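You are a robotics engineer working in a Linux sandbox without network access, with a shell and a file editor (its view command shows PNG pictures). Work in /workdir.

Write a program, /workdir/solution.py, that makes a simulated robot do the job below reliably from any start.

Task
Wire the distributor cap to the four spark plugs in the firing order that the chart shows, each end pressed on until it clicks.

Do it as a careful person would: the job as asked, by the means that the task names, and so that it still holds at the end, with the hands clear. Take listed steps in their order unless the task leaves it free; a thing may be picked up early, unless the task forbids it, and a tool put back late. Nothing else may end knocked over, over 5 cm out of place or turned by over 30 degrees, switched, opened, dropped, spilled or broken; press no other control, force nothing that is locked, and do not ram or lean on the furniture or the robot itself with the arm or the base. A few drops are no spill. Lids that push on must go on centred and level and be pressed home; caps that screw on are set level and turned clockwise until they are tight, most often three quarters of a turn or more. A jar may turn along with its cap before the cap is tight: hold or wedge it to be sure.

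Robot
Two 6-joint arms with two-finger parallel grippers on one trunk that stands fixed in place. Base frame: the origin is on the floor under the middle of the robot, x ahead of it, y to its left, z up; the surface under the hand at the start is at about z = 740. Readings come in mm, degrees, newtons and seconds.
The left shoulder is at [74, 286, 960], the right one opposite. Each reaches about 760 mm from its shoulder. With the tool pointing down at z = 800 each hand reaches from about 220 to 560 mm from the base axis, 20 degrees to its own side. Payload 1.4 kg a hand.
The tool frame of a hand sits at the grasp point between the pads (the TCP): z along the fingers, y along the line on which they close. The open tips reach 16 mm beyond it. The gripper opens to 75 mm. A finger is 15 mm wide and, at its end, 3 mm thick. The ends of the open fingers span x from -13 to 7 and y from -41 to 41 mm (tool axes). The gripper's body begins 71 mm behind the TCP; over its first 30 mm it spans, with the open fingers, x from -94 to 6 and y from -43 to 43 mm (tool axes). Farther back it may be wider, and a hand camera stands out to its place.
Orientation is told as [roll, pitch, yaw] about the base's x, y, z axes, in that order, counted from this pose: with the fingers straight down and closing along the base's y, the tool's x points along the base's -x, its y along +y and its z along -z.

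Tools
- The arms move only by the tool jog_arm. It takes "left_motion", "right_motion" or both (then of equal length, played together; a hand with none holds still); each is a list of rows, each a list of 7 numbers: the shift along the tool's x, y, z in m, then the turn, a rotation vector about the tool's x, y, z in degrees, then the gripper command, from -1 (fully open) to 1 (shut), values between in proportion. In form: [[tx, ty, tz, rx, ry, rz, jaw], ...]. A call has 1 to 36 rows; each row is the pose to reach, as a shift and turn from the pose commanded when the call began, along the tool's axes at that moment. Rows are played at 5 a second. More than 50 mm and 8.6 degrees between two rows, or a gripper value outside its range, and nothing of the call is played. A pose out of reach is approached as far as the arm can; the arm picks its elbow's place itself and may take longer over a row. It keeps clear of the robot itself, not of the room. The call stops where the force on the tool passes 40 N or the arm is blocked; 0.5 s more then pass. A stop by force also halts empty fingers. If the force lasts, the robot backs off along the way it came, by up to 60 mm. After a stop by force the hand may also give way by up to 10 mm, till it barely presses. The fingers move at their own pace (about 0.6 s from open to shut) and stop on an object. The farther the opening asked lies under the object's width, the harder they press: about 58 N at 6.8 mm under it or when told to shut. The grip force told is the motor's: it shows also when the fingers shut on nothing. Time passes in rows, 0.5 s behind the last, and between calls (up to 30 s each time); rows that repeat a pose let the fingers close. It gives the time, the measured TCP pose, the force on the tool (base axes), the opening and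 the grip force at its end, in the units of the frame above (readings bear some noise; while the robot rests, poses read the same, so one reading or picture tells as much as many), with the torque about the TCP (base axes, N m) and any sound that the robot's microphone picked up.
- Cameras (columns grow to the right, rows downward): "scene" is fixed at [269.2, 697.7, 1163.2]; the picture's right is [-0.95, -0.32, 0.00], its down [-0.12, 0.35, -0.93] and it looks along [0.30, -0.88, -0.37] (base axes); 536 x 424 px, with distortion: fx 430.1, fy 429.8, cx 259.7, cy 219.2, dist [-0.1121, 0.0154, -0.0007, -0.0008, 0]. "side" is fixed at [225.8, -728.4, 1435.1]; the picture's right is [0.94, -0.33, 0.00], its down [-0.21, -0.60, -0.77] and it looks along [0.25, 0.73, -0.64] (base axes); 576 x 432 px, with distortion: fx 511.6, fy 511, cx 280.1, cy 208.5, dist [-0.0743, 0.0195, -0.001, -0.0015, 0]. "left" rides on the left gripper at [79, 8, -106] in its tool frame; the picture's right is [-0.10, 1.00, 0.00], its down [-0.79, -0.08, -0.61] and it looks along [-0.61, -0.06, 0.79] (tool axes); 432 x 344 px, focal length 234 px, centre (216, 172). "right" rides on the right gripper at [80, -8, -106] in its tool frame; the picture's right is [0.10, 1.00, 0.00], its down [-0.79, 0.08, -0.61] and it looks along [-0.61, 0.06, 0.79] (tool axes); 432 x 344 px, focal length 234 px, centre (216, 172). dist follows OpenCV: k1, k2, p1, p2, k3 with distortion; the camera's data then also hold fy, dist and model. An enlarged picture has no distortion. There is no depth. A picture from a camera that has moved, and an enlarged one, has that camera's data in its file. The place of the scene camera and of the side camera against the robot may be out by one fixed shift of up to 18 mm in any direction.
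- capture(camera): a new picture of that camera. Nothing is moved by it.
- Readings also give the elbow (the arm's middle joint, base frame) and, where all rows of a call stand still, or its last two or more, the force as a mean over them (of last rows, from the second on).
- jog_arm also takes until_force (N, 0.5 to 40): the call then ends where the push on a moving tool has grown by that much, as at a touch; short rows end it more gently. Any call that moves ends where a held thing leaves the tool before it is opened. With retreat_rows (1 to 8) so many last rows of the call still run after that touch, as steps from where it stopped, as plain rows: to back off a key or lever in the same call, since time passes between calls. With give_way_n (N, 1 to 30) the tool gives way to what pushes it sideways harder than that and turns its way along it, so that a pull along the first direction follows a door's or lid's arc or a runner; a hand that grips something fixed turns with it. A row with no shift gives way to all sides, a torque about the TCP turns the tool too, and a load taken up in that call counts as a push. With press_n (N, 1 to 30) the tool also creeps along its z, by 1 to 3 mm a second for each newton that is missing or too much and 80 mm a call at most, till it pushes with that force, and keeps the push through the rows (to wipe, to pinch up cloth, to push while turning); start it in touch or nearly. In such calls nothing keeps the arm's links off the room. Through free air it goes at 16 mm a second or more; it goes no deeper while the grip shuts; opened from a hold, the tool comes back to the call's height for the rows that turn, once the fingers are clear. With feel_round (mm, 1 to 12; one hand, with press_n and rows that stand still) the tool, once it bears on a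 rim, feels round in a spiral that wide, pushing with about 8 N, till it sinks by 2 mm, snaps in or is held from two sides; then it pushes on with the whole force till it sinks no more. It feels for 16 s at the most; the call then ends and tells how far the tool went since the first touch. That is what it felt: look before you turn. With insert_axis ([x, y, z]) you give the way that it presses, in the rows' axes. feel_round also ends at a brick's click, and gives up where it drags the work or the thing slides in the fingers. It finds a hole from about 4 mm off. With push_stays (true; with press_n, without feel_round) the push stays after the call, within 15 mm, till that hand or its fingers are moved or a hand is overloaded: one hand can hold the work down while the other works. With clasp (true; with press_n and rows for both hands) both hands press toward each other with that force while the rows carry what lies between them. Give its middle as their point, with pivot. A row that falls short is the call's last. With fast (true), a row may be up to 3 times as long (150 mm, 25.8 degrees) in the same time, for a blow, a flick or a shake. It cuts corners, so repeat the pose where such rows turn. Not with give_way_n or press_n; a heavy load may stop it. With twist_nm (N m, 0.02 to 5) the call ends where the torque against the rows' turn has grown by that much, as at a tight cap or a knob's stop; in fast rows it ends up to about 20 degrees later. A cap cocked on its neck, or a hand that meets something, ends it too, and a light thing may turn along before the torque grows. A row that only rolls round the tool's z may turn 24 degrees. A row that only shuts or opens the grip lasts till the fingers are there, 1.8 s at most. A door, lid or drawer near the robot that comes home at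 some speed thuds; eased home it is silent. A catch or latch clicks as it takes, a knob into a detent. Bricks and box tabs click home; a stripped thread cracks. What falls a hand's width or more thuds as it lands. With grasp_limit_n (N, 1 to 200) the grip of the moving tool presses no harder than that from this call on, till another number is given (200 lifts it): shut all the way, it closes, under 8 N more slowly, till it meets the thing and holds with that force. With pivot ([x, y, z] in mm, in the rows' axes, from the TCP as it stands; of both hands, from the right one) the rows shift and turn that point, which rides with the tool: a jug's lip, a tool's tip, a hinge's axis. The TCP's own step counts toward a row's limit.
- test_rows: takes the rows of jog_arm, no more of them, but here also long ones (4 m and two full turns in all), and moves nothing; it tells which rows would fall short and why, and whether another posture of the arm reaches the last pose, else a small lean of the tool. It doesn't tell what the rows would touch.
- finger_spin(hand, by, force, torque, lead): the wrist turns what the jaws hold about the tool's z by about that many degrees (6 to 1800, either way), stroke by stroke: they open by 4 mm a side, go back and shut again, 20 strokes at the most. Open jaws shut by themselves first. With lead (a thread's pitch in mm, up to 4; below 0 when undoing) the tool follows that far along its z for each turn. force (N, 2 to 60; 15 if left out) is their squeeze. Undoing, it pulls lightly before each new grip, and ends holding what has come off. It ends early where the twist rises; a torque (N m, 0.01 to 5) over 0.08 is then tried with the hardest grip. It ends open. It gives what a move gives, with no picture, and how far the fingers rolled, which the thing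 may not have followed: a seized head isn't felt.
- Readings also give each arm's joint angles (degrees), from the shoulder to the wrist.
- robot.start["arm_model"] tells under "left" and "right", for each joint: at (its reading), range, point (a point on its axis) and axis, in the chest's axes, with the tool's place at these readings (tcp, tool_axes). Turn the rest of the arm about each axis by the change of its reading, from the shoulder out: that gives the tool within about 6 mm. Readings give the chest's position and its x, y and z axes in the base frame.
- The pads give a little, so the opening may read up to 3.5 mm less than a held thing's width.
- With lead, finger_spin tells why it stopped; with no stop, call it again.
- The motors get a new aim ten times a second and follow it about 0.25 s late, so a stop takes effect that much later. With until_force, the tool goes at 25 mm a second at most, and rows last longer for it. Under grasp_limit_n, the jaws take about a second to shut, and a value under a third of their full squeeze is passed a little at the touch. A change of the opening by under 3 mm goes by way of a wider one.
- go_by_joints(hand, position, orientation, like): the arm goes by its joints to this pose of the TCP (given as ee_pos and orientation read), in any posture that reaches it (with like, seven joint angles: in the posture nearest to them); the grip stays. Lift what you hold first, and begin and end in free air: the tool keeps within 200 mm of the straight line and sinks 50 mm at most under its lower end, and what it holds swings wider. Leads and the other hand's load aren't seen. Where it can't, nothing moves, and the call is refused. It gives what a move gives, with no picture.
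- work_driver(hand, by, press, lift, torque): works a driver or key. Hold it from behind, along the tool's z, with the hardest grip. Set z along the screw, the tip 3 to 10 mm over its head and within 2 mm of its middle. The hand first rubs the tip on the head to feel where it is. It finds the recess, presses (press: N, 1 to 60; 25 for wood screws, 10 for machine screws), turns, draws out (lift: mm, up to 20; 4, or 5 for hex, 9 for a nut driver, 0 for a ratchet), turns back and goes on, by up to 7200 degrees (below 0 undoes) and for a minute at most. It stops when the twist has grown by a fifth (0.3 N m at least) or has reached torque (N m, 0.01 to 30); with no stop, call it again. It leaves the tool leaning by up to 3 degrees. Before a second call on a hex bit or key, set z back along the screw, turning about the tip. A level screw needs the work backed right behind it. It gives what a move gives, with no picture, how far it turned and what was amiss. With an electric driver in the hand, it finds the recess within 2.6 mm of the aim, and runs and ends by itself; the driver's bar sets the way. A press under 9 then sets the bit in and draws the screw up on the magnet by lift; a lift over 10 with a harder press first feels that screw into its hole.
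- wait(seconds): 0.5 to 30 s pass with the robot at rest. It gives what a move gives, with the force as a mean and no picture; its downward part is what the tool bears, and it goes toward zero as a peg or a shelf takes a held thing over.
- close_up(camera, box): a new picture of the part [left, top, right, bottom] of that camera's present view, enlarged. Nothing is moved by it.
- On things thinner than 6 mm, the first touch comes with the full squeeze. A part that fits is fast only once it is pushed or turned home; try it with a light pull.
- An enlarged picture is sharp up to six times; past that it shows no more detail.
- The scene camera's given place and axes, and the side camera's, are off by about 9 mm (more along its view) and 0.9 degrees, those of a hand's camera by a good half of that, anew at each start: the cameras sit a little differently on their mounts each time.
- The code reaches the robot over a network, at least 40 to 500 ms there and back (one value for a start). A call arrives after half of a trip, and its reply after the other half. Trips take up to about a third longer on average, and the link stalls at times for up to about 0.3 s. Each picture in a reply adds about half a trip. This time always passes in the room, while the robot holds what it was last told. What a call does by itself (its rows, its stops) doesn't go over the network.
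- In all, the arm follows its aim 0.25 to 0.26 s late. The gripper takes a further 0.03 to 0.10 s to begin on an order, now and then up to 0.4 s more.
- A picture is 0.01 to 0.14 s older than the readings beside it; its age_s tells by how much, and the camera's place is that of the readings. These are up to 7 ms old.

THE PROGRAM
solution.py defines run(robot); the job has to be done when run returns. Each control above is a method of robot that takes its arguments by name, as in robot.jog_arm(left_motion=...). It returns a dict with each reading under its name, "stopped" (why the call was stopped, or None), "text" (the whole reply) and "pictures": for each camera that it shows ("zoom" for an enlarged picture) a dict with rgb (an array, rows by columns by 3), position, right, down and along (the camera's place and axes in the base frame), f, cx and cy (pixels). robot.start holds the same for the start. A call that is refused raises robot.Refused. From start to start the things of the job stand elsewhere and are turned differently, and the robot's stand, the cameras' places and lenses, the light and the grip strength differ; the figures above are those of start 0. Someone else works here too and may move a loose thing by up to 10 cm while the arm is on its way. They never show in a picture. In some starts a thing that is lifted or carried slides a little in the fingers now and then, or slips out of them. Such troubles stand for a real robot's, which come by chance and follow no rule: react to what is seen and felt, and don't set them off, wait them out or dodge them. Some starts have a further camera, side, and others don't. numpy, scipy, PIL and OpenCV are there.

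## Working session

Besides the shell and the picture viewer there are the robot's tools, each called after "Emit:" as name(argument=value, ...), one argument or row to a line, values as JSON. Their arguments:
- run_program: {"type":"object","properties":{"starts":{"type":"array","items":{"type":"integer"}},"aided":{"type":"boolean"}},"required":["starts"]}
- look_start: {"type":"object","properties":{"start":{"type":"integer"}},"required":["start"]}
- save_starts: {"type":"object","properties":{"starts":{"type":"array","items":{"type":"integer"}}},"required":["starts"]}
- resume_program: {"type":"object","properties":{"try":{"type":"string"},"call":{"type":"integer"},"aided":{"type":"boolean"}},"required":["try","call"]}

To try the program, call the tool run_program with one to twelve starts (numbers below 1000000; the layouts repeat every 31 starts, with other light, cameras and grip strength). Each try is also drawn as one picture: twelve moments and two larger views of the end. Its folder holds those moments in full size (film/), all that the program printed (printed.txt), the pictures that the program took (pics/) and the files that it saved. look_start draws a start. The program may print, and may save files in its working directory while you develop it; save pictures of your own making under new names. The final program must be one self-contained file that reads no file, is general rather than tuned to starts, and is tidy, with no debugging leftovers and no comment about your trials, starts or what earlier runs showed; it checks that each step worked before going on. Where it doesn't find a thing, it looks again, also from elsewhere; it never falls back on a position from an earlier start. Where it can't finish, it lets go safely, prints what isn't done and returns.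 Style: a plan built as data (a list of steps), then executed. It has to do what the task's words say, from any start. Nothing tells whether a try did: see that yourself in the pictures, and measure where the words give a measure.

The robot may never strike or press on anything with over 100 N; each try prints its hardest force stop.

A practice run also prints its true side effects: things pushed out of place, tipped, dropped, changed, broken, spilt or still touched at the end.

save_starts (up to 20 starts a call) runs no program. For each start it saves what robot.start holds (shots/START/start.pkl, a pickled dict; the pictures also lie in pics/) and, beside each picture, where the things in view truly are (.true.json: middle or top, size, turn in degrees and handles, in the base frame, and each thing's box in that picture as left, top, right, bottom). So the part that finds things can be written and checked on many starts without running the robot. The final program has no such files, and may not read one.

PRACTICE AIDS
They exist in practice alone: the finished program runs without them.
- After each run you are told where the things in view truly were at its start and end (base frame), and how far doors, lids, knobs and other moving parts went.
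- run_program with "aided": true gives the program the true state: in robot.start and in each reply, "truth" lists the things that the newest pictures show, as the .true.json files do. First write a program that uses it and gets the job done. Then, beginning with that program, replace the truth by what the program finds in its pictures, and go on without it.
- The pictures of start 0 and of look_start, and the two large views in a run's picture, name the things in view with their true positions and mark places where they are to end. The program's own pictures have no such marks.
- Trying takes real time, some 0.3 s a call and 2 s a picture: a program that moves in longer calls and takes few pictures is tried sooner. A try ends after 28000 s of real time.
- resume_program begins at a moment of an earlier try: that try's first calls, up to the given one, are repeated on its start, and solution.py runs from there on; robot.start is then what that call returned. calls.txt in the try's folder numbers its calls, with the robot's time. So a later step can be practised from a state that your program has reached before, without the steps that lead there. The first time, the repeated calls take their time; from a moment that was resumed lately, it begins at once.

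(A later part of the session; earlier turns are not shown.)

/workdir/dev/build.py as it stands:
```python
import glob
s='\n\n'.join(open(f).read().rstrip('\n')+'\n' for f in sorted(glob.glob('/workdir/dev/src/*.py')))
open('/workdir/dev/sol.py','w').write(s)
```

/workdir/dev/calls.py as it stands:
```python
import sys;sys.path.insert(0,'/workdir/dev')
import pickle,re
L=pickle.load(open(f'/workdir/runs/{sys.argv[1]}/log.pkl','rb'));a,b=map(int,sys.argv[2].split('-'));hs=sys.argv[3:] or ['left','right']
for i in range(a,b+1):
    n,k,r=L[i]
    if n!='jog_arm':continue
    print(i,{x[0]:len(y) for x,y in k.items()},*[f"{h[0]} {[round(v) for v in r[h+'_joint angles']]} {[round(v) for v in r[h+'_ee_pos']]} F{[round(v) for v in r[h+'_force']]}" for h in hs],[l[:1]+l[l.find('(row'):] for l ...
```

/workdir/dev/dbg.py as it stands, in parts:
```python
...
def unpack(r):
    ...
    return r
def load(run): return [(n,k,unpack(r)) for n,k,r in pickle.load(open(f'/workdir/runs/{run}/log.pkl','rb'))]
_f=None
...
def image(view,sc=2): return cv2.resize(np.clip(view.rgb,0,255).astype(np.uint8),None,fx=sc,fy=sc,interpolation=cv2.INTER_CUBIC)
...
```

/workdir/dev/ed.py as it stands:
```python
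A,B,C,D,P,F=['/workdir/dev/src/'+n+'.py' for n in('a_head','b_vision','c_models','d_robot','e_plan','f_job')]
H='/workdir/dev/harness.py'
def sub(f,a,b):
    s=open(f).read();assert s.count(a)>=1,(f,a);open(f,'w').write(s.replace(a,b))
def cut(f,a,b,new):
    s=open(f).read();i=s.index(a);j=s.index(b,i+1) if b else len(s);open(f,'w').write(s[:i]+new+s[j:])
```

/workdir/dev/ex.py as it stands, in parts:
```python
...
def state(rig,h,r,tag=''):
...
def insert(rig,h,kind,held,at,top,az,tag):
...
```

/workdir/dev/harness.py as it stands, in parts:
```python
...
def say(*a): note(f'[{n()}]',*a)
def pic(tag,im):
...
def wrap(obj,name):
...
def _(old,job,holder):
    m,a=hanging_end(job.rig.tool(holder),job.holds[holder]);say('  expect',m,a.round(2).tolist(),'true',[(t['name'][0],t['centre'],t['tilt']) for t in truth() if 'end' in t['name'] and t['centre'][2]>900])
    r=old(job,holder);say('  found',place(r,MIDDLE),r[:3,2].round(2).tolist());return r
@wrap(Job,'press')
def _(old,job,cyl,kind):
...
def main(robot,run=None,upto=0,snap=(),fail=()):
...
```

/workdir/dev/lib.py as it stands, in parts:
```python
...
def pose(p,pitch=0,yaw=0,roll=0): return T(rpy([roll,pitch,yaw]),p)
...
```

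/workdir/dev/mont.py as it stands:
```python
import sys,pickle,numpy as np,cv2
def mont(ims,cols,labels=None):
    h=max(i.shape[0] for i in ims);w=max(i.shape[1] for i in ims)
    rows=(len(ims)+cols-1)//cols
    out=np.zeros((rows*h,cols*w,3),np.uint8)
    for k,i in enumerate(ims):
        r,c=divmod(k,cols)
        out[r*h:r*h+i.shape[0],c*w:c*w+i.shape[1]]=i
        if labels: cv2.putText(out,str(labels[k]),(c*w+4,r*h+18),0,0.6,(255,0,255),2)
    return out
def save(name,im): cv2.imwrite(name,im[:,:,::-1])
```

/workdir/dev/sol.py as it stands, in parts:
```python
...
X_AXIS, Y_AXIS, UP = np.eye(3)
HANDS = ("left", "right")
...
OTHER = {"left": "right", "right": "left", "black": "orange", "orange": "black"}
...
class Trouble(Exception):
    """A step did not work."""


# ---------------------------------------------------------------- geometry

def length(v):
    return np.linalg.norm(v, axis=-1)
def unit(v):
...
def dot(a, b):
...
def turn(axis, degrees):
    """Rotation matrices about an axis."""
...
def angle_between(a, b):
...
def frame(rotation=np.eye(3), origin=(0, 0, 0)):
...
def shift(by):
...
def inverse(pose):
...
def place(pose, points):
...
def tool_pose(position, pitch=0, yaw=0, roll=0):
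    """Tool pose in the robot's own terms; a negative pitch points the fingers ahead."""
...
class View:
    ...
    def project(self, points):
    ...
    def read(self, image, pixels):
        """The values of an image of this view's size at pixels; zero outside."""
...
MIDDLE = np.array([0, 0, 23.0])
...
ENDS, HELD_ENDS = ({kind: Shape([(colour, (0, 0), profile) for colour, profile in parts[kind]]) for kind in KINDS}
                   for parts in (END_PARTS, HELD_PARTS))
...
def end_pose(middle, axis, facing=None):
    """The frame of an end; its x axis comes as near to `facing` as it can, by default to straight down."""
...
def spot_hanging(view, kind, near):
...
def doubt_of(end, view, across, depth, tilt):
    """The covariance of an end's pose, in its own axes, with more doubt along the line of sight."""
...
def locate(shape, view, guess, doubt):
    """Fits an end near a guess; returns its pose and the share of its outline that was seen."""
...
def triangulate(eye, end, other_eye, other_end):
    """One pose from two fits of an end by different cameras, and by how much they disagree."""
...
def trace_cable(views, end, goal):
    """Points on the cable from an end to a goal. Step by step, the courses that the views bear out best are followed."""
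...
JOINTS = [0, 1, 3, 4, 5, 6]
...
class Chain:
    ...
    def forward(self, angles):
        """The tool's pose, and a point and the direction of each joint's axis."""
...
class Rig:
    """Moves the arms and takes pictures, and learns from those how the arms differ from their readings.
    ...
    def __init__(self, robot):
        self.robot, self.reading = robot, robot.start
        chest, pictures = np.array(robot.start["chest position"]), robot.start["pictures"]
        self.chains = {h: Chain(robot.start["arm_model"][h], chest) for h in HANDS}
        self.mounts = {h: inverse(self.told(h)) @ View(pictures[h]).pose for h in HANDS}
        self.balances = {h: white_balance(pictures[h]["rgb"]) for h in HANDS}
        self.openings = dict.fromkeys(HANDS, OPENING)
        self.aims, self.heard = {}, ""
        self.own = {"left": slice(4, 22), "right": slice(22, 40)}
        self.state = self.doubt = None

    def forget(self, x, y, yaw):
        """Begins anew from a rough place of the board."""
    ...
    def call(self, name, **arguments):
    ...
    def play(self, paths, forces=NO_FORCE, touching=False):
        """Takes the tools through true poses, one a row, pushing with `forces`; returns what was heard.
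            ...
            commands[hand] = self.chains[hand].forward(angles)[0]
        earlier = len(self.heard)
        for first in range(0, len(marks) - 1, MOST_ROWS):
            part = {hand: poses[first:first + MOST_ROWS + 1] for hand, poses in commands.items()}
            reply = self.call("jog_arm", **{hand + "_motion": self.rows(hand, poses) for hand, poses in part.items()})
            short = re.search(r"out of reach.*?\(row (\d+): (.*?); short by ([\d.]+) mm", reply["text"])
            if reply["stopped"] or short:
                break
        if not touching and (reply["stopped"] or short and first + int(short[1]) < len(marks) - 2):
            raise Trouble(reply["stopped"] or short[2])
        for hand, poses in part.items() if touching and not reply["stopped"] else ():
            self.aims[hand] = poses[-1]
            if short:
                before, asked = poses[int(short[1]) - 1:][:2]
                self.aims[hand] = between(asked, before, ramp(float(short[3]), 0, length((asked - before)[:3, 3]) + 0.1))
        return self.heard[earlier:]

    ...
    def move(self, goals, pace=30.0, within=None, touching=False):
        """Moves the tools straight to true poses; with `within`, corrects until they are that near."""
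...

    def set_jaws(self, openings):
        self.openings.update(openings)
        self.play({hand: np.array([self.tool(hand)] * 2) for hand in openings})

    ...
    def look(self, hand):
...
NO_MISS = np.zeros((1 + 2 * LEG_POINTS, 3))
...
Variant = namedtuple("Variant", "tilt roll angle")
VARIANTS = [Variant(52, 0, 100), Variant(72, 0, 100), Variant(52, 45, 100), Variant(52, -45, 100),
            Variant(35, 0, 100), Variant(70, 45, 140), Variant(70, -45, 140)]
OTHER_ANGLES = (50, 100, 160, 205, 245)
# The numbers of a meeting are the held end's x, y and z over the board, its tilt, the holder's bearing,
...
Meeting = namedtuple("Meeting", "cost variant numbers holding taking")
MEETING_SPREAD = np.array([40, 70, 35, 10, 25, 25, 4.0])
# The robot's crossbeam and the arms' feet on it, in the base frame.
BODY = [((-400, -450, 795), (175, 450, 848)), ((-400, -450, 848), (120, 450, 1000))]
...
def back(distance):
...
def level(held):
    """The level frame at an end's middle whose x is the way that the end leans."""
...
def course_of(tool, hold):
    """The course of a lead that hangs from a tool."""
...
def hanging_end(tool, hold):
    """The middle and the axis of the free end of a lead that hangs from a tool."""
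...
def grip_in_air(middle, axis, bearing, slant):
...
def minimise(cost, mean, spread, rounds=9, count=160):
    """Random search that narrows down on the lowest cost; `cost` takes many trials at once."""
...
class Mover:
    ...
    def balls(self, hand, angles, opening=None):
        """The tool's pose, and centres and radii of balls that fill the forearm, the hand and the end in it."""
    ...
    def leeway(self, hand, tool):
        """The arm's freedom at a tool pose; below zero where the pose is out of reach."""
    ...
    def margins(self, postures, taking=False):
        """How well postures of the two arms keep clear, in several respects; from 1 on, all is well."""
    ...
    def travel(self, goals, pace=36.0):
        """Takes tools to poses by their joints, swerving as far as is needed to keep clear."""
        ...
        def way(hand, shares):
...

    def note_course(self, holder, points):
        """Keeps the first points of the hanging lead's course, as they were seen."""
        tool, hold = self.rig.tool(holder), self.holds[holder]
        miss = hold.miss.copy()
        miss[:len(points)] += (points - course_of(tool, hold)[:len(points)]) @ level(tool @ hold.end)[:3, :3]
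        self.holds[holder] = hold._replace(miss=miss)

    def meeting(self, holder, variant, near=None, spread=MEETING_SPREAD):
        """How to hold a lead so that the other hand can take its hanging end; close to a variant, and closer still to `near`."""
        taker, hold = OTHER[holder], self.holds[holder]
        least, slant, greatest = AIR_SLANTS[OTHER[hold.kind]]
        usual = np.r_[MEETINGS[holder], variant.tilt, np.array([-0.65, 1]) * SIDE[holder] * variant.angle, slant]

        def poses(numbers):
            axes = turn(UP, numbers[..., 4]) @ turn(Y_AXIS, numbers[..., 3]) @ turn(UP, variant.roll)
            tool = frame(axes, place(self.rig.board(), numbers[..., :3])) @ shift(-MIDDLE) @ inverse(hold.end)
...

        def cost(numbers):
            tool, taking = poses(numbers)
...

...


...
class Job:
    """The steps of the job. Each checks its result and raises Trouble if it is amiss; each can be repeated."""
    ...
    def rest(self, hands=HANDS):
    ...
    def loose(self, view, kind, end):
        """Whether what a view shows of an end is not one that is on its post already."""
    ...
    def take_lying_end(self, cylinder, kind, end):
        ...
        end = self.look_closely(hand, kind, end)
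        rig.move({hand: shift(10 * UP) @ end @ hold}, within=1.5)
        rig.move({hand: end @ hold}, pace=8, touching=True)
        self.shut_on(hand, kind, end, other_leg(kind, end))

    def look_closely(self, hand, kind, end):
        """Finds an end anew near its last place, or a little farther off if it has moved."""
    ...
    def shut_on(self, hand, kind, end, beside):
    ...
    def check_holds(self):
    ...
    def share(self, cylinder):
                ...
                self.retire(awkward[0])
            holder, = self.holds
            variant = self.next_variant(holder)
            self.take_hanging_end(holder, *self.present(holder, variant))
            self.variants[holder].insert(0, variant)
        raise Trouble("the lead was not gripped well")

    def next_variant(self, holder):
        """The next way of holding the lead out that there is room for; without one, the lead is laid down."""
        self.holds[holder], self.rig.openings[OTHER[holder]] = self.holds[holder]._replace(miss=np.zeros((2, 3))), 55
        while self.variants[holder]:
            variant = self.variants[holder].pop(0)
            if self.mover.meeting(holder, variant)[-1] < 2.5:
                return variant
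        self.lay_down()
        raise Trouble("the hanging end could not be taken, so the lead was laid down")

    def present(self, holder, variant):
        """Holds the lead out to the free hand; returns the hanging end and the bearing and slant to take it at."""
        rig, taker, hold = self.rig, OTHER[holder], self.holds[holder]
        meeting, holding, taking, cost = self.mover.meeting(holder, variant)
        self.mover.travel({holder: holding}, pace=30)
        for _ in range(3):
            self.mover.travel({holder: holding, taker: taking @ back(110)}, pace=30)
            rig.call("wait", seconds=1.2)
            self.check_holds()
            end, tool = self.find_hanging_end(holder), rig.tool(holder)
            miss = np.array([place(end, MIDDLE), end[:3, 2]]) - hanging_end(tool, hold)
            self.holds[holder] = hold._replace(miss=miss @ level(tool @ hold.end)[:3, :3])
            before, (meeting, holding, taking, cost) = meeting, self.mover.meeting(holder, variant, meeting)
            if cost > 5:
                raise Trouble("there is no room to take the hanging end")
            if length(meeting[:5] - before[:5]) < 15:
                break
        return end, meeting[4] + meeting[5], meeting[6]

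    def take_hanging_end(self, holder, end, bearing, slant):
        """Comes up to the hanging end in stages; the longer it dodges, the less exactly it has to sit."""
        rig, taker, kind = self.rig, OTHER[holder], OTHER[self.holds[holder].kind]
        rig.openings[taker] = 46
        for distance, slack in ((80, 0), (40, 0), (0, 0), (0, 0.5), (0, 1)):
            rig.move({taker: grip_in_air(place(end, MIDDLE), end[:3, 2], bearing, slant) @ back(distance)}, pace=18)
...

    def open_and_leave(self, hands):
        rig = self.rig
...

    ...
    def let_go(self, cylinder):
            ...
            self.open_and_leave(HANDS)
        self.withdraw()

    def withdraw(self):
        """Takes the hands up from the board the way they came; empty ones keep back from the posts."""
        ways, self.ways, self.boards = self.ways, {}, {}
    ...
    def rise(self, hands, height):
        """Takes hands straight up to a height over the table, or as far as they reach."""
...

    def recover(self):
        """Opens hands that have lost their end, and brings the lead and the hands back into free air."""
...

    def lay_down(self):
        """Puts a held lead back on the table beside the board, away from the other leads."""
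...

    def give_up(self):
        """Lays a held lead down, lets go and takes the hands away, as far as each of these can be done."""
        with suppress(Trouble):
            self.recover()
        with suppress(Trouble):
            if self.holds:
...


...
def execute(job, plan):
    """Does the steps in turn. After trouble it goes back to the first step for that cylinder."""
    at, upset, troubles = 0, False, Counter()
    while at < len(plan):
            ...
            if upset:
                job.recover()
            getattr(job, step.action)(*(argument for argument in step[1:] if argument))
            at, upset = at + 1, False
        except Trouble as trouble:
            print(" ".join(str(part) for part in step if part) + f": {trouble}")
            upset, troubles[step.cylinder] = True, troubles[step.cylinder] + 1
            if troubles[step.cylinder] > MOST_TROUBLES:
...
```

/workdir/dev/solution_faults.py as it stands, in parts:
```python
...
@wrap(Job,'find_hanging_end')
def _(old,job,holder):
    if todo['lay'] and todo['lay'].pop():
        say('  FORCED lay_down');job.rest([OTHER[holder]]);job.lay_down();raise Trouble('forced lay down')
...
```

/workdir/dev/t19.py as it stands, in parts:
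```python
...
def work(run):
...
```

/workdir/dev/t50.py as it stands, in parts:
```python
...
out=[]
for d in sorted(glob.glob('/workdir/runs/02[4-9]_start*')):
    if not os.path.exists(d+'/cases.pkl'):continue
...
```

View /workdir/view/a.png

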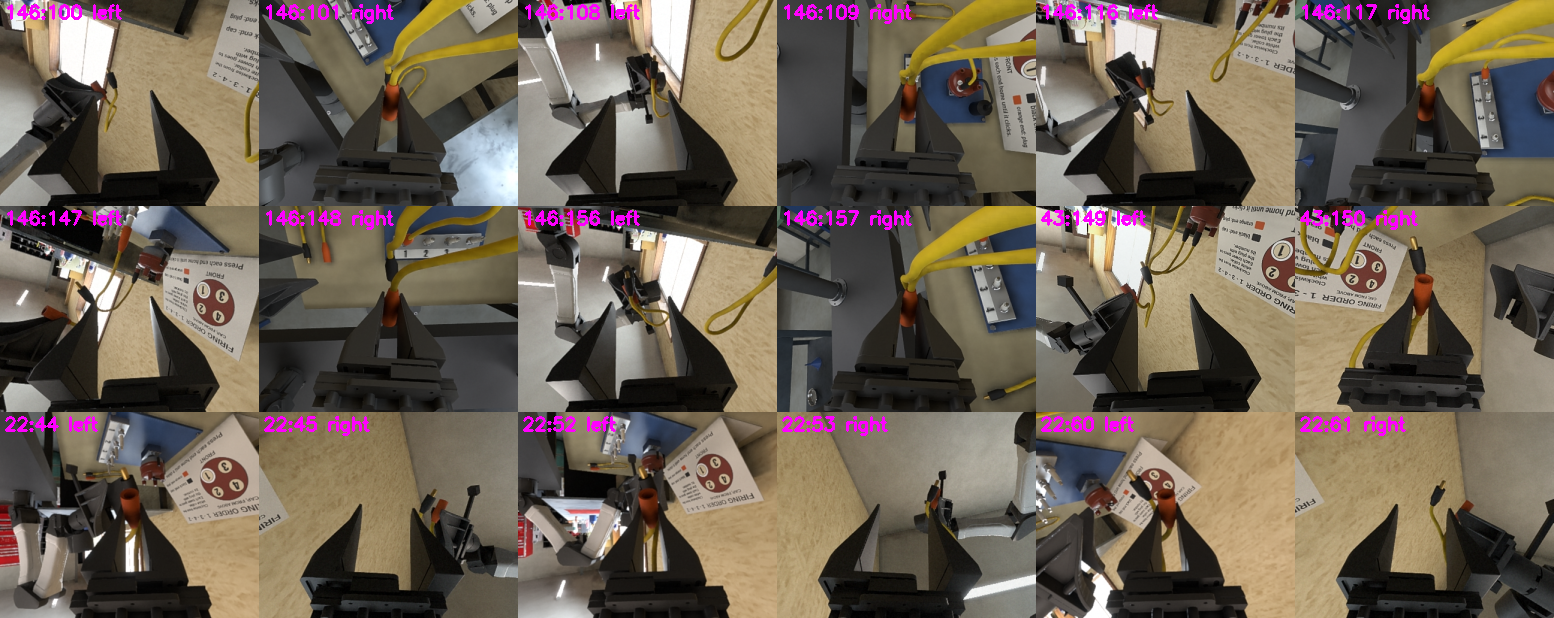

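```bash
cd /workdir/dev && export OMP_NUM_THREADS=1; python3 - <<'E'
from ed import *
cut(P,'VARIANTS = [','OTHER_ANGLES','''VARIANTS = [Variant(52, 0, 100), Variant(82, 0, 100), Variant(52, 45, 100), Variant(70, -45, 100),
            Variant(75, 45, 140), Variant(35, 0, 100), Variant(52, -45, 140)]
''')
sub(P,'''MEETING_SPREAD = np.array([40, 70, 35, 10, 25, 25, 4.0])
''','''MEETING_SPREAD, TAKER_SPREAD = np.array([(40, 70, 35, 10, 25, 25, 4.0), (0, 0, 0, 0, 0, 20, 8)])
''')
cut(P,'    def note_course(self','    def meeting(self','''    def note_course(self, holder, points):
        """Keeps the hanging lead's course as it was seen; if only its first points were, the others follow them part of the way."""
        tool, hold = self.rig.tool(holder), self.holds[holder]
        change = points - course_of(tool, hold)[:len(points)]
        change = np.vstack([change, np.linspace(change[-1], 0, len(NO_MISS) - len(points))])
        self.holds[holder] = hold._replace(miss=hold.miss + change @ level(tool @ hold.end)[:3, :3])

''')
sub(P,'''    def note_course(self''','''    def make_room(self):
        """Moves the arms a little, away from their joints' limits and from whatever they are near to."""
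        rig, starts = self.rig, {hand: self.rig.angles(hand) for hand in HANDS}

        def postures(steps):
            return {hand: starts[hand] + step for hand, step in zip(HANDS, np.split(steps, 2, -1))}

        def cost(steps):
            return (np.maximum(1.2 - self.margins(postures(steps)), 0) ** 2).sum(-1) + (steps ** 2).sum(-1) / 25 ** 2

        for hand, angles in postures(minimise(cost, np.zeros(12), 4, 12)).items():
            try:
                rig.play({hand: np.array([rig.chains[hand].forward(angles)[0]] * 3)})
            except Trouble:
                with suppress(Trouble):
                    rig.leap(hand, angles)

    def note_course(self''')
sub(D,'''    def set_jaws(self''','''    def leap(self, hand, angles):
        """Has the robot itself take an arm to true joint angles, which also frees a joint that was pushed past its limit."""
        aim = self.aim(hand, angles)
        tool = self.chains[hand].forward(aim)[0] @ inverse(tool_pose(np.zeros(3)))
        self.call("go_by_joints", hand=hand, position=tool[:3, 3].tolist(), like=np.insert(aim, 2, 0).tolist(),
                  orientation=Rotation.from_matrix(tool[:3, :3]).as_euler("xyz", degrees=True).tolist())

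    def set_jaws(self''')
cut(F,'''            holder, = self.holds
            variant = self.next_variant''','''    def open_and_leave(self''','''            holder, = self.holds
            meeting = self.next_meeting(holder)
            self.take_hanging_end(holder, self.present(holder, meeting))
            self.variants[holder].insert(0, meeting.variant)
        raise Trouble("the lead was not gripped well")

    def next_meeting(self, holder):
        """The next way of holding the lead out that there is room for; without one, the lead is laid down."""
        self.holds[holder], self.rig.openings[OTHER[holder]] = self.holds[holder]._replace(miss=NO_MISS), 55
        while self.variants[holder]:
            meeting = self.mover.meeting(holder, self.variants[holder].pop(0))
            if meeting.cost < 2.5:
                return meeting
        self.lay_down()
        raise Trouble("the hanging end could not be taken, so the lead was laid down")

    def present(self, holder, meeting):
        """Holds the lead out to the free hand, and turns it until its cable is seen to be out of that hand's way."""
        mover = self.mover
        mover.travel({holder: meeting.holding}, pace=30)
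        for _ in range(4):
            made = meeting
            mover.travel({holder: made.holding, OTHER[holder]: made.taking @ back(110)}, pace=30)
            self.rig.call("wait", seconds=1.2)
            self.check_holds()
            views = [self.rig.look(hand) for hand in HANDS]
            held = place(self.rig.tool(holder) @ self.holds[holder].end, 2 * MIDDLE)
            mover.note_course(holder, trace_cable(views, self.find_hanging_end(holder, views), held))
            meeting = mover.meeting(holder, made.variant, made.numbers)
            if meeting.cost > 1.5:
                others = [mover.meeting(holder, made.variant._replace(angle=angle)) for angle in OTHER_ANGLES]
                meeting = min([meeting, *others], key=lambda other: other.cost + 0.5 * (other is not meeting))
            if meeting.cost > 5:
                raise Trouble("there is no room to take the hanging end")
            if length((meeting.numbers - made.numbers) * (1, 1, 1, 1, 1, 0.4, 0)) < 15:
                break
        return mover.meeting(holder, made.variant, made.numbers, TAKER_SPREAD)

    def take_hanging_end(self, holder, meeting):
        """Comes up to the hanging end in stages; the longer it dodges, the less exactly it has to sit."""
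        rig, taker, kind = self.rig, OTHER[holder], OTHER[self.holds[holder].kind]
        rig.openings[taker] = 46
        for distance, slack in ((80, 0), (40, 0), (0, 0), (0, 0.5), (0, 1)):
            if meeting.cost > 20:
                break
            (middle, axis), (bearing, angle, slant) = hanging_end(rig.tool(holder), self.holds[holder]), meeting.numbers[4:]
            rig.move({taker: grip_in_air(middle, axis, bearing + angle, slant) @ back(distance)}, pace=18)
            end = self.look_closely(taker, kind, end_pose(middle, axis))
            held = inverse(rig.tool(taker)) @ end
            errors = np.r_[place(held, MIDDLE), angle_between(held[:3, 2], -UP) - slant]
            if (np.abs(errors) < np.array([6, 11, 5, 4]) + slack * np.array([2, 3, 6, 6])).all():
                across = np.cross(end[:3, 2], (rig.tool(holder) - end)[:3, 3])
                return self.shut_on(taker, kind, end, unit(np.cross(across, end[:3, 2])))
            self.mover.note_course(holder, place(end, [MIDDLE, 2 * MIDDLE]))
            meeting = self.mover.meeting(holder, meeting.variant, meeting.numbers, TAKER_SPREAD)
        raise Trouble(f"the hanging {kind} end did not come between the fingers")

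    def find_hanging_end(self, holder, views):
        """The pose of the hanging end, from both hands' views or, failing that, from one."""
        tool, hold = self.rig.tool(holder), self.holds[holder]
        kind, (expected, axis), sightings = OTHER[hold.kind], hanging_end(tool, hold), []
        for view in views:
            fits = [locate(ENDS[kind], view, end, doubt_of(end, view, 4, 30, 10))
                    for end in spot_hanging(view, kind, expected) if self.loose(view, kind, end)]
            sightings.append([(view.pose[:3, 3], end, support) for end, support in fits
                              if support > 0.4 and length(place(end, MIDDLE) - expected) < 130])
            plain = [place(end, MIDDLE) - eye for eye, end, support in sightings[-1] if support > 0.78]
            if any(angle_between(plain[0], ray) > 4 for ray in plain):
                self.rest([OTHER[holder]])
                self.lay_down()
                raise Trouble("a second lead came along, so both were laid down")
        pairs = [(one[2] + other[2], *triangulate(*one[:2], *other[:2])) for one in sightings[0] for other in sightings[1]]
        pairs = [(support - miss / 30, end) for support, end, miss in pairs if miss < 25]
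        if pairs:
            return max(pairs, key=lambda pair: pair[0])[1]
        eye, end, support = max(sum(sightings, []), key=lambda sighting: sighting[2], default=(None, None, 0))
        if support < 0.55:
            raise Trouble(f"the hanging {kind} end was not seen")
        normal = unit(np.cross(place(end, MIDDLE) - eye, end[:3, 2]))
        return end_pose(place(end, MIDDLE), unit(axis - normal * dot(normal, axis)))

''')
sub(F,'''        rig.move({hand: shift(10 * UP) @ end @ hold}, within=1.5)
''','''        if self.mover.leeway(hand, end @ hold) < -3:
            raise Trouble(f"the {kind} end lies out of reach")
        rig.move({hand: shift(10 * UP) @ end @ hold}, within=1.5)
''')
sub(F,'''            self.withdraw()
        if len(self.holds) == 1:''','''            self.withdraw()
        if rig.blocked:
            self.mover.make_room()
        if len(self.holds) == 1:''')
sub(D,'''        if not touching and (reply["stopped"] or short and first + int(short[1]) < len(marks) - 2):
''','''        self.blocked = bool(reply["stopped"] or short and first + int(short[1]) < len(marks) - 2)
        if self.blocked and not touching:
''')
sub(D,'''self.aims, self.heard = {}, ""''','''self.aims, self.heard, self.blocked = {}, "", False''')
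sub(H,'''def _(old,job,holder):
    m,a=hanging_end''','''def _(old,job,holder,views):
    m,a=hanging_end''')
sub(H,"r=old(job,holder);say('  found'","r=old(job,holder,views);say('  found'")
sub(H,"@wrap(Job,'press')",'''@wrap(sol,'trace_cable')
def _(old,views,end,goal):
    r=old(views,end,goal)
    for v in views:
        im=image(v,1)
        for j,u in enumerate(v.project(r)):cv2.circle(im,tuple(int(x) for x in np.clip(u,-99,999)),2,(0,255,255) if j<9 else (255,0,255),-1)
        pic('trace',im)
    return r
@wrap(Mover,'make_room')
def _(old,m):
    f=lambda:m.margins({h:m.rig.angles(h) for h in HANDS}).round(1).tolist()
    a=f();old(m);say('  make_room',a,'->',f())
@wrap(Job,'press')''')
E
python3 build.py; grep -n "blocked" sol.py; cat fake.py | head -60
```

```text
595:        blocked = view.read(taken, view.project(probes)).reshape(len(offsets), -1).mean(1) > 0.3
596:        found.append(np.clip((9 + np.r_[offsets[blocked], 60][0]) / 2 - 2, 10.5, 25))
698:        self.aims, self.heard, self.blocked = {}, "", False
773:        self.blocked = bool(reply["stopped"] or short and first + int(short[1]) < len(marks) - 2)
774:        if self.blocked and not touching:
1631:        if rig.blocked:
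# dry run on a fake robot that moves exactly and shows the start pictures
import sys;sys.path.insert(0,'/workdir/dev')
from dbg import *
d=pickle.load(open('/workdir/shots/0/start.pkl','rb'))
V=False
class R:
    Refused=KeyError;start=d
    def __init__(s):s.r=dict(d)
    def wait(s,**k):return s.r
    def jog_arm(s,**k):
        r=dict(s.r)
        for h in HANDS:
            if h+'_motion' in k:
                rows=np.array(k[h+'_motion']);assert len(rows)<=36
                P=[np.eye(4)]+[nudge(x[:6]*([1000]*3+[1]*3)) for x in rows]
                st=np.array([step_of(inverse(a)@b) for a,b in zip(P,P[1:])]);assert length(st[:,:3]).max()<50 and length(st[:,3:]).max()<8.6,st
                ro,pi,ya=r[h+'_orientation'];T=tool_pose(r[h+'_ee_pos'],pi,ya,ro)@P[-1]
                r[h+'_ee_pos']=T[:3,3].tolist();r[h+'_orientation']=Rotation.from_matrix(T[:3,:3]@np.diag([-1.,1,-1])).as_euler('xyz',degrees=True).tolist()
                r[h+'_width']=max(16,(1-rows[-1,6])*37.5)
        if V:print('   rows',len(rows),[(np.round(r[h+'_ee_pos']).tolist(),np.round(r[h+'_orientation']).tolist()) for h in HANDS])
        r['stopped']=None;r['text']='';r['heard']='snap';s.r=r;return r
om=sol.minimise
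def mm(cost,mean,*a,**k):
    t=time.time();r=om(cost,mean,*a,**k)
    if len(r)==7 or V:print('  min',r.round(),round(cost(r[None])[0],2),round(time.time()-t,1))
    return r
sol.minimise=mm
Job.look_closely=lambda s,h,k,e:e
Job.find_hanging_end=lambda s,h:end_pose(*hanging_end(s.rig.tool(h),s.holds[h]))
if __name__=='__main__':
 for wired,cyl,h,kind in (([],1,'left','orange'),([],1,'right','black'),([1],3,'right','orange'),([1,3],4,'left','black'),([1,3,4],2,'right','black'),([1,3,4],2,'left','orange')):
  for bx,by in ((554,-61),(440,-60),(495,-180)):
    print(wired,h,kind,bx,by)
    job=Job(R());rig=job.rig;rig.forget(bx,by,0);job.rest();job.wired+=wired
    end=end_pose(np.array([max(bx-250,250),by+SIDE[h]*220,749.]),turn(UP,10)@X_AXIS);c,g=job.grip_on_table(cyl,kind,end);print('  grip',c)
    job.mover.travel({h:shift(110*UP)@end@g});rig.move({h:end@g});job.shut_on(h,kind,end,np.cross(end[:3,2],UP)*(1 if kind=="black" else -1));job.lift(h)
    job.variants={x:list(VARIANTS) for x in HANDS}
    if '-v' in sys.argv:
        job.variants[h].pop(0)
        try:
            while len(job.variants[h]):v=job.next_variant(h);print('   ',v);job.present(h,v);job.retire(OTHER[h])
        except Trouble as e:print(e);continue
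        job.variants[h]=list(VARIANTS)
    job.share(cyl);job.carry(cyl);print('  ',job.bearings,{x:job.mover.leeway(x,np.array(w)) for x,w in job.ways.items()},[job.mover.force_for(STANCES[cyl][k].hand,job.over_post(cyl,k,-SEATED_DEPTH[k]),19) for k in KINDS])
    if by!=-180:
        for k in KINDS:rig.move({STANCES[cyl][k].hand:job.over_post(cyl,k,-6)});job.press(cyl,k)
        job.let_go(cyl)
    else: job.give_up()
```

```bash
cd /workdir/dev && export OMP_NUM_THREADS=1; python3 - <<'E'
from ed import *
sub(D,'''        self.blocked = bool(reply["stopped"] or short and first + int(short[1]) < len(marks) - 2)
        if self.blocked and not touching:
            raise Trouble(''','''        if not touching and (reply["stopped"] or short and first + int(short[1]) < len(marks) - 2):
            raise Blocked(''')
sub(D,'''self.aims, self.heard, self.blocked = {}, "", False''','''self.aims, self.heard = {}, ""''')
sub(A,'''    """A step did not work."""
''','''    """A step did not work."""


class Blocked(Trouble):
    """An arm did not get where it was sent."""
''')
sub(P,'''            except Trouble:
                with suppress''','''            except Blocked:
                with suppress''')
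sub(F,"        if rig.blocked:\n","        if isinstance(trouble, Blocked):\n")
sub(F,"    def recover(self):","    def recover(self, trouble):")
sub(F,'''    def give_up(self):''','''    def give_up(self, trouble):''')
sub(F,'''            self.recover()
''','''            self.recover(trouble)
''')
sub(F,"    at, upset, troubles = 0, False, Counter()","    at, upset, troubles = 0, None, Counter()")
sub(F,"job.recover()","job.recover(upset)")
sub(F,"at, upset = at + 1, False","at, upset = at + 1, None")
sub(F,"upset, troubles[step.cylinder] = True,","upset, troubles[step.cylinder] = trouble,")
sub(F,'''    except Trouble:
        job.give_up()''','''    except Trouble as trouble:
        job.give_up(trouble)''')
sub('fake.py','''Job.find_hanging_end=lambda s,h:end_pose(*hanging_end(s.rig.tool(h),s.holds[h]))''','''cur={}
def fh(s,h,v):cur['c']=course_of(s.rig.tool(h),s.holds[h]);return end_pose(*hanging_end(s.rig.tool(h),s.holds[h]))
Job.find_hanging_end=fh;sol.trace_cable=lambda *a:cur['c'];Rig.look=lambda s,h:None''')
sub('fake.py','''v=job.next_variant(h);print('   ',v);job.present(h,v)''','''v=job.next_meeting(h);print('   ',v.variant);job.present(h,v)''')
sub('fake.py','job.give_up()','job.give_up(Blocked())')
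sub('fake.py',"if len(r)==7 or V:","if V:")
E
python3 build.py; sed -i 's/for bx,by in ((554,-61),(440,-60),(495,-180)):/for bx,by in ((554,-61),(451,-65),(495,-180))[int(sys.argv[1]):][:1]:/' fake.py; time python3 fake.py 2 | cut -c1-200; python3 fake.py 1 -v | grep -v "grip\|{" | cut -c1-100 | awk '/^\[/{printf "\n"} {printf "%s", $0}' | sed 's/ *Variant//g; s/tilt=//g;s/ roll=//g;s/ angle=//g'
```

```text
[] left orange 495 -180
  grip 0.0
   {'orange': np.int64(-26), 'black': np.int64(68)} {'right': array([19.8, 19.8, 19.8]), 'left': array([56.9, 56.9, 56.9])} [(array([  0.,   0., -19.]), np.float64(209.82940243299515)), (array([  0., 
[] right black 495 -180
  grip 0.0
   {'black': np.int64(68), 'orange': np.int64(-38)} {'right': array([31.2, 31.2, 31.2]), 'left': array([67.3, 50.2, 50.2])} [(array([  0.,   0., -19.]), np.float64(231.31609548835598)), (array([  0., 
[1] right orange 495 -180
  grip 0.0
   {'orange': np.int64(52), 'black': np.int64(-72)} {'left': array([53.4, 54. , 58.2]), 'right': array([40.3, 18.8, 24.1])} [(array([  0.,  -0., -19.]), np.float64(206.79516512642766)), (array([  0., 
[1, 3] left black 495 -180
  grip 0.0
   {'black': np.int64(-62), 'orange': np.int64(44)} {'left': array([10.1, 38.7, 38.7]), 'right': array([30.7, 14.9, 18.5])} [(array([  0.,  -0., -19.]), np.float64(242.27579945545637)), (array([  0., 
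[1, 3, 4] right black 495 -180
  grip 0.0
   {'black': np.int64(76), 'orange': np.int64(-36)} {'right': array([14.2, 26.9, 27.6]), 'left': array([56.5, 30.5, 61.4])} [(array([  0.,   0., -19.]), np.float64(291.731321663332)), (array([  0.,  -
[1, 3, 4] left orange 495 -180
  grip 0.0
   {'orange': np.int64(-22), 'black': np.int64(78)} {'right': array([13.8, 13.8, 14.4]), 'left': array([45.3, 30.5, 50.3])} [(array([  0.,   0., -19.]), np.float64(281.53000671953913)), (array([  0., 

[] left orange 451 -65(82,0,100)(52,45,100)(70,-45,100)(75,45,140)(35,0,100)(52,-45,140)
[] right black 451 -65(82,0,100)(52,45,100)(70,-45,100)(75,45,140)(35,0,100)(52,-45,140)
[1] right orange 451 -65(82,0,100)(52,45,100)(70,-45,100)(75,45,140)(35,0,100)(52,-45,140)
[1, 3] left black 451 -65(82,0,100)(52,45,100)(70,-45,100)(75,45,140)(35,0,100)(52,-45,140)
[1, 3, 4] right black 451 -65(82,0,100)(52,45,100)(70,-45,100)(75,45,140)(35,0,100)(52,-45,140)
[1, 3, 4] left orange 451 -65(82,0,100)(52,45,100)(70,-45,100)(75,45,140)(35,0,100)(52,-45,140)
real	0m49.043s
user	0m45.828s
sys	0m2.413s
```

```bash
cd /workdir && export OMP_NUM_THREADS=1; grep -n "TROUBLE" runs/029_start136/notes.txt | tail -5 | cut -c1-100; python3 dev/calls.py 029_start136 526-532 | cut -c1-250
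cat > solution.py <<'E'
import sys; sys.path.insert(0,'/workdir/dev')
import harness
from harness import *
def go(robot):
    job=Job(robot);rig=job.rig;rig.forget(551.5,-165,0);rig.state[4:]=0;ch=rig.chains;job.rest()
    def js():return [(np.round(rig.reading[h+'_joint angles']).astype(int).tolist(),np.round(rig.reading[h+'_ee_pos']).astype(int).tolist()) for h in HANDS]
    P=ch['left'].forward(np.array([5,74,52,86,66,10.]))[0];print(P[:3,3])
    job.mover.travel({'left':shift(60*UP)@P@frame(turn(Y_AXIS,-12))});rig.move({'left':P},touching=True);print(js())
    q=np.array([5,74,52,86,66,10.])
    try: rig.play({'left':np.array([ch['left'].forward(q+(0,k,-k*.7,0,0,0))[0] for k in range(2,36,2)])})
    except Trouble as e:print(e)
    print(js())
    try: job.rise(['left'],230);job.rest()
    except Trouble as e:print('stuck',e)
    print(js());job.mover.make_room();print(js())
    job.rise(['left'],230);job.rest();print(js())
    a=rig.angles('left');rig.leap('left',a+(3,-4,2,-10,0,0));print(js(),rig.reading['text'][-300:]);job.rest()
    # arm against arm
    job.mover.travel({'left':tool_pose((330,130,1000))});job.mover.travel({'right':tool_pose((330,-60,900),-60,50)})
    try: rig.move({'right':tool_pose((350,200,930),-60,50)})
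    except Trouble as e:print(e)
    print(js());job.mover.make_room();print(js());job.rise(HANDS,230);job.rest();print(js())
sol.run=go
def run(robot): harness.main(robot)
E
```

```text
597:[522] TROUBLE share (4,) the orange end is not seen well from close by
602:[524] TROUBLE recover () the arm would meet the other arm
607:[526] TROUBLE recover () the arm would meet the other arm
612:[528] TROUBLE recover () the arm would meet the other arm
617:[530] TROUBLE recover () the arm would meet the other arm
526 {'r': 17} l [31, -4, 0, 103, 64, 123, -3] [342, 241, 1029] F[1, 0, -1] r [61, 52, 0, 78, 3, 97, 17] [359, 224, 822] F[1, 1, -2] ['r(row 1: the arm would meet the other arm; short by 36.0 mm and 5.0 degrees)'] 
527 {'r': 5} l [31, -4, 0, 103, 64, 123, -3] [342, 241, 1029] F[1, 0, 0] r [61, 52, 0, 78, 3, 97, 17] [359, 224, 822] F[2, 2, -1] ['r(row 1: the arm would meet the other arm; short by 17.0 mm and 0.0 degrees)'] 
528 {'r': 17} l [31, -4, 0, 103, 64, 123, -3] [342, 241, 1029] F[1, -1, 0] r [61, 52, 0, 78, 3, 97, 17] [359, 224, 822] F[2, 1, -1] ['r(row 1: the arm would meet the other arm; short by 35.0 mm and 5.0 degrees)'] 
529 {'r': 5} l [31, -4, 0, 103, 64, 123, -3] [342, 241, 1029] F[0, 0, -1] r [61, 52, 0, 78, 3, 97, 17] [359, 224, 822] F[1, 2, -1] ['r(row 1: the arm would meet the other arm; short by 17.0 mm and 0.0 degrees)'] 
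530 {'r': 17} l [31, -4, 0, 103, 64, 123, -3] [342, 241, 1029] F[1, 0, 0] r [61, 52, 0, 78, 3, 97, 17] [359, 224, 822] F[1, 1, -1] ['r(row 1: the arm would meet the other arm; short by 36.0 mm and 5.0 degrees)'] 
531 {'r': 5} l [31, -4, 0, 103, 64, 123, -3] [342, 241, 1029] F[1, 0, 0] r [61, 52, 0, 78, 3, 97, 17] [359, 224, 822] F[1, 2, 0] ['r(row 1: the arm would meet the other arm; short by 17.0 mm and 0.0 degrees)'] 
532 {'r': 17} l [31, -4, 0, 103, 64, 123, -3] [342, 241, 1029] F[2, 0, 0] r [61, 52, 0, 78, 3, 97, 17] [359, 224, 822] F[0, 2, -1] ['r(row 1: the arm would meet the other arm; short by 35.0 mm and 5.0 degrees)'] 
```

Emit:
run_program(
  starts=[0],
)

```text
start 0: the program ran to its end; ended at 33 s after 20 calls; force stops 1, the hardest at 40 N; side effects: none; picture: runs/032_start0/film.png
truly, at the start (base frame, mm): ignition lead middle [409.0, 230.0, 745.0]; black lead end middle [307.0, 215.0, 748.0], turned -68.0 degrees; orange lead end middle [325.0, 170.0, 749.0], turned -68.0 degrees; ignition lead middle [391.0, 90.0, 745.0]; black lead end middle [289.0, 99.0, 748.0], turned -83.0 degrees; orange lead end middle [295.0, 51.0, 749.0], turned -83.0 degrees; ignition lead middle [431.0, -266.0, 745.0]; black lead end middle [348.0, -205.0, 748.0], turned -113.0 degrees; orange lead end middle [330.0, -249.0, 749.0], turned -113.0 degrees; ignition lead middle [594.0, -353.0, 745.0]; black lead end middle [491.0, -350.0, 748.0], turned -78.0 degrees; orange lead end middle [502.0, -397.0, 749.0], turned -78.0 degrees
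truly, at the end (base frame, mm): ignition lead middle [417.0, 229.0, 745.0]; black lead end middle [313.0, 216.0, 749.0], turned -70.0 degrees; orange lead end middle [334.0, 172.0, 749.0], turned -70.0 degrees; ignition lead middle [391.0, 90.0, 745.0]; black lead end middle [289.0, 99.0, 748.0], turned -83.0 degrees; orange lead end middle [295.0, 51.0, 749.0], turned -83.0 degrees; ignition lead middle [431.0, -266.0, 745.0]; black lead end middle [348.0, -205.0, 748.0], turned -113.0 degrees; orange lead end middle [330.0, -249.0, 749.0], turned -113.0 degrees; ignition lead middle [594.0, -353.0, 745.0]; black lead end middle [491.0, -350.0, 748.0], turned -78.0 degrees; orange lead end middle [502.0, -397.0, 749.0], turned -78.0 degrees
[404.6 194.8 771.3]
[([5, 73, 0, 53, 85, 66, 10], [407, 193, 773]), ([0, 1, 0, 97, 82, 90, 0], [290, -300, 1009])]
stopped in row 7 (left hand): the force on the tool passed its limit at 40 N (the readings are from after the stop); the commanded pose is now the measured one
[([5, 78, 0, 44, 87, 66, 20], [426, 184, 767]), ([0, 1, 0, 97, 82, 90, 0], [290, -300, 1009])]
[([-2, 1, 0, 97, 82, 89, -4], [289, 309, 1008]), ([0, 1, 0, 97, 82, 90, 0], [290, -300, 1009])]
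[([-2, 1, 0, 97, 76, 89, -4], [314, 311, 1003]), ([0, 1, 0, 97, 77, 90, 0], [312, -300, 1006])]
[([0, 1, 0, 98, 82, 90, 0], [290, 300, 1009]), ([0, 1, 0, 97, 82, 90, 0], [292, -299, 1010])]
[([3, -3, 0, 99, 72, 90, 0], [322, 288, 1013]), ([0, 1, 0, 97, 82, 90, 0], [293, -299, 1010])] _torque: [-0.05, 0.0, 0.0]
right_width: 75.0
right_gripper_force: 0.1
right_joint angles: [0.1, 0.7, 0.0, 97.1, 81.6, 89.9, 0.2]
right_elbow: [83.0, -300.3, 1224.0]
chest position: [0.1, -0.1, 960.0]
chest axes: [[1.0, 0.0, 0.0], [0.0, 1.0, 0.0], [0.0, 0.0, 1.0]]
stops so far: 1, the hardest at 40 N
the arm would meet the other arm
[([26, 19, 0, 78, 84, 98, 27], [346, 166, 1001]), ([60, 24, 0, 108, -7, 101, 6], [344, 136, 906])]
[([26, 19, 0, 77, 80, 95, 28], [359, 150, 1000]), ([60, 26, 0, 108, -8, 101, 6], [348, 134, 898])]
[([1, 1, 0, 99, 82, 87, 0], [285, 287, 1004]), ([0, 2, 0, 99, 80, 89, 0], [296, -297, 998])]
```

```bash
cd /workdir/dev && export OMP_NUM_THREADS=1; grep make_room ../runs/032_start0/notes.txt; cat > t56.py <<'E'
from dbg import *
import glob
class R: pass
seen=0
for d in sorted(glob.glob('/workdir/runs/02[4-9]_start*')+glob.glob('/workdir/runs/03[1-9]_start*')):
    try:N=open(d+'/notes.txt').read()
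    except:continue
    ks=[int(k) for k in re.findall(r"\[(\d+)\]   !! short \('\d+', 'the arm would meet the other arm",N)]
    if not ks:continue
    L=pickle.load(open(d+'/log.pkl','rb'));r=R();r.start=unpack(L[0][2]);job=Job(r);job.rig.forget(500,-100,0);last=-9
    for k in ks:
        if k-last>4:
            q={h:np.array(L[k][2][h+'_joint angles'])[JOINTS] for h in HANDS}
            (t,c,ra),(t2,c2,rb)=[job.mover.balls(h,q[h],L[k][2][h+'_width']) for h in HANDS]
            g=length(c[:,None]-c2)-ra[:,None]-rb;i,j=np.unravel_index(g.argmin(),g.shape)
            print(d[14:],k,round(g.min()),i,j,q['left'].round().astype(int),q['right'].round().astype(int),'elbows',round(length(np.subtract(L[k][2]['left_elbow'],L[k][2]['right_elbow']))))
        last=k
E
python3 t56.py
```

```text
[8]   make_room [0.6, 10.5, 0.6, 8.3, 19.5] -> [1.2, 10.3, 1.1, 7.8, 19.5]
[17]   make_room [0.4, 9.9, 6.7, 6.1, -0.2] -> [0.8, 9.5, 6.7, 5.8, -0.5]
024_start22 37 43 0 7 [61 64 40 74 97 56] [ 3  1 96 82 92 -3] elbows 415
024_start48 212 55 13 4 [ 13  11 150 -70  48  48] [ 70  43  39  84 149  31] elbows 404
025_start79 164 43 13 4 [ 13  13 150 -72  47  48] [ 69  39  51  75 152  33] elbows 412
025_start84 196 -6 11 20 [ 11  -8 102  70  79 -30] [ 65  40  84   9 104  23] elbows 445
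025_start84 226 16 13 10 [ 30 -22 119  53 123 -12] [ 67  34  96 -11 105   9] elbows 503
029_start136 370 25 13 20 [ 30  -4 104  61 122  -5] [59 34 95  0 88 28] elbows 465
029_start136 407 27 11 9 [12 16 90 77 89 -8] [57 46 77 23 89 39] elbows 411
029_start136 523 51 22 0 [ 31  -4 103  64 123  -3] [61 52 78  3 97 17] elbows 427
029_start146 186 15 11 9 [  6 -11 102  72  79 -26] [62 39 76 21 93 22] elbows 458
029_start146 220 20 11 20 [ 30 -26 124  51 123 -12] [64 44 87 -7 97 19] elbows 496
029_start146 323 37 11 18 [  4  -3  98  76  88 -13] [ 64  56  60  26 101  22] elbows 415
029_start146 413 35 13 20 [ 33 -24 120  56 129  -1] [63 34 95  1 89 26] elbows 518
031_start136 221 3 11 20 [ 13   1  93  69  80 -23] [59 41 84  6 94 19] elbows 440
031_start136 384 33 13 20 [ 30  -3 104  62 123  -4] [57 31 96  6 89 25] elbows 474
031_start136 420 31 11 9 [ 13  17  89  77  89 -10] [57 45 77 25 92 40] elbows 410
032_start0 15 -5 13 23 [26 19 78 84 98 27] [ 60  24 108  -7 101   6] elbows 443
```

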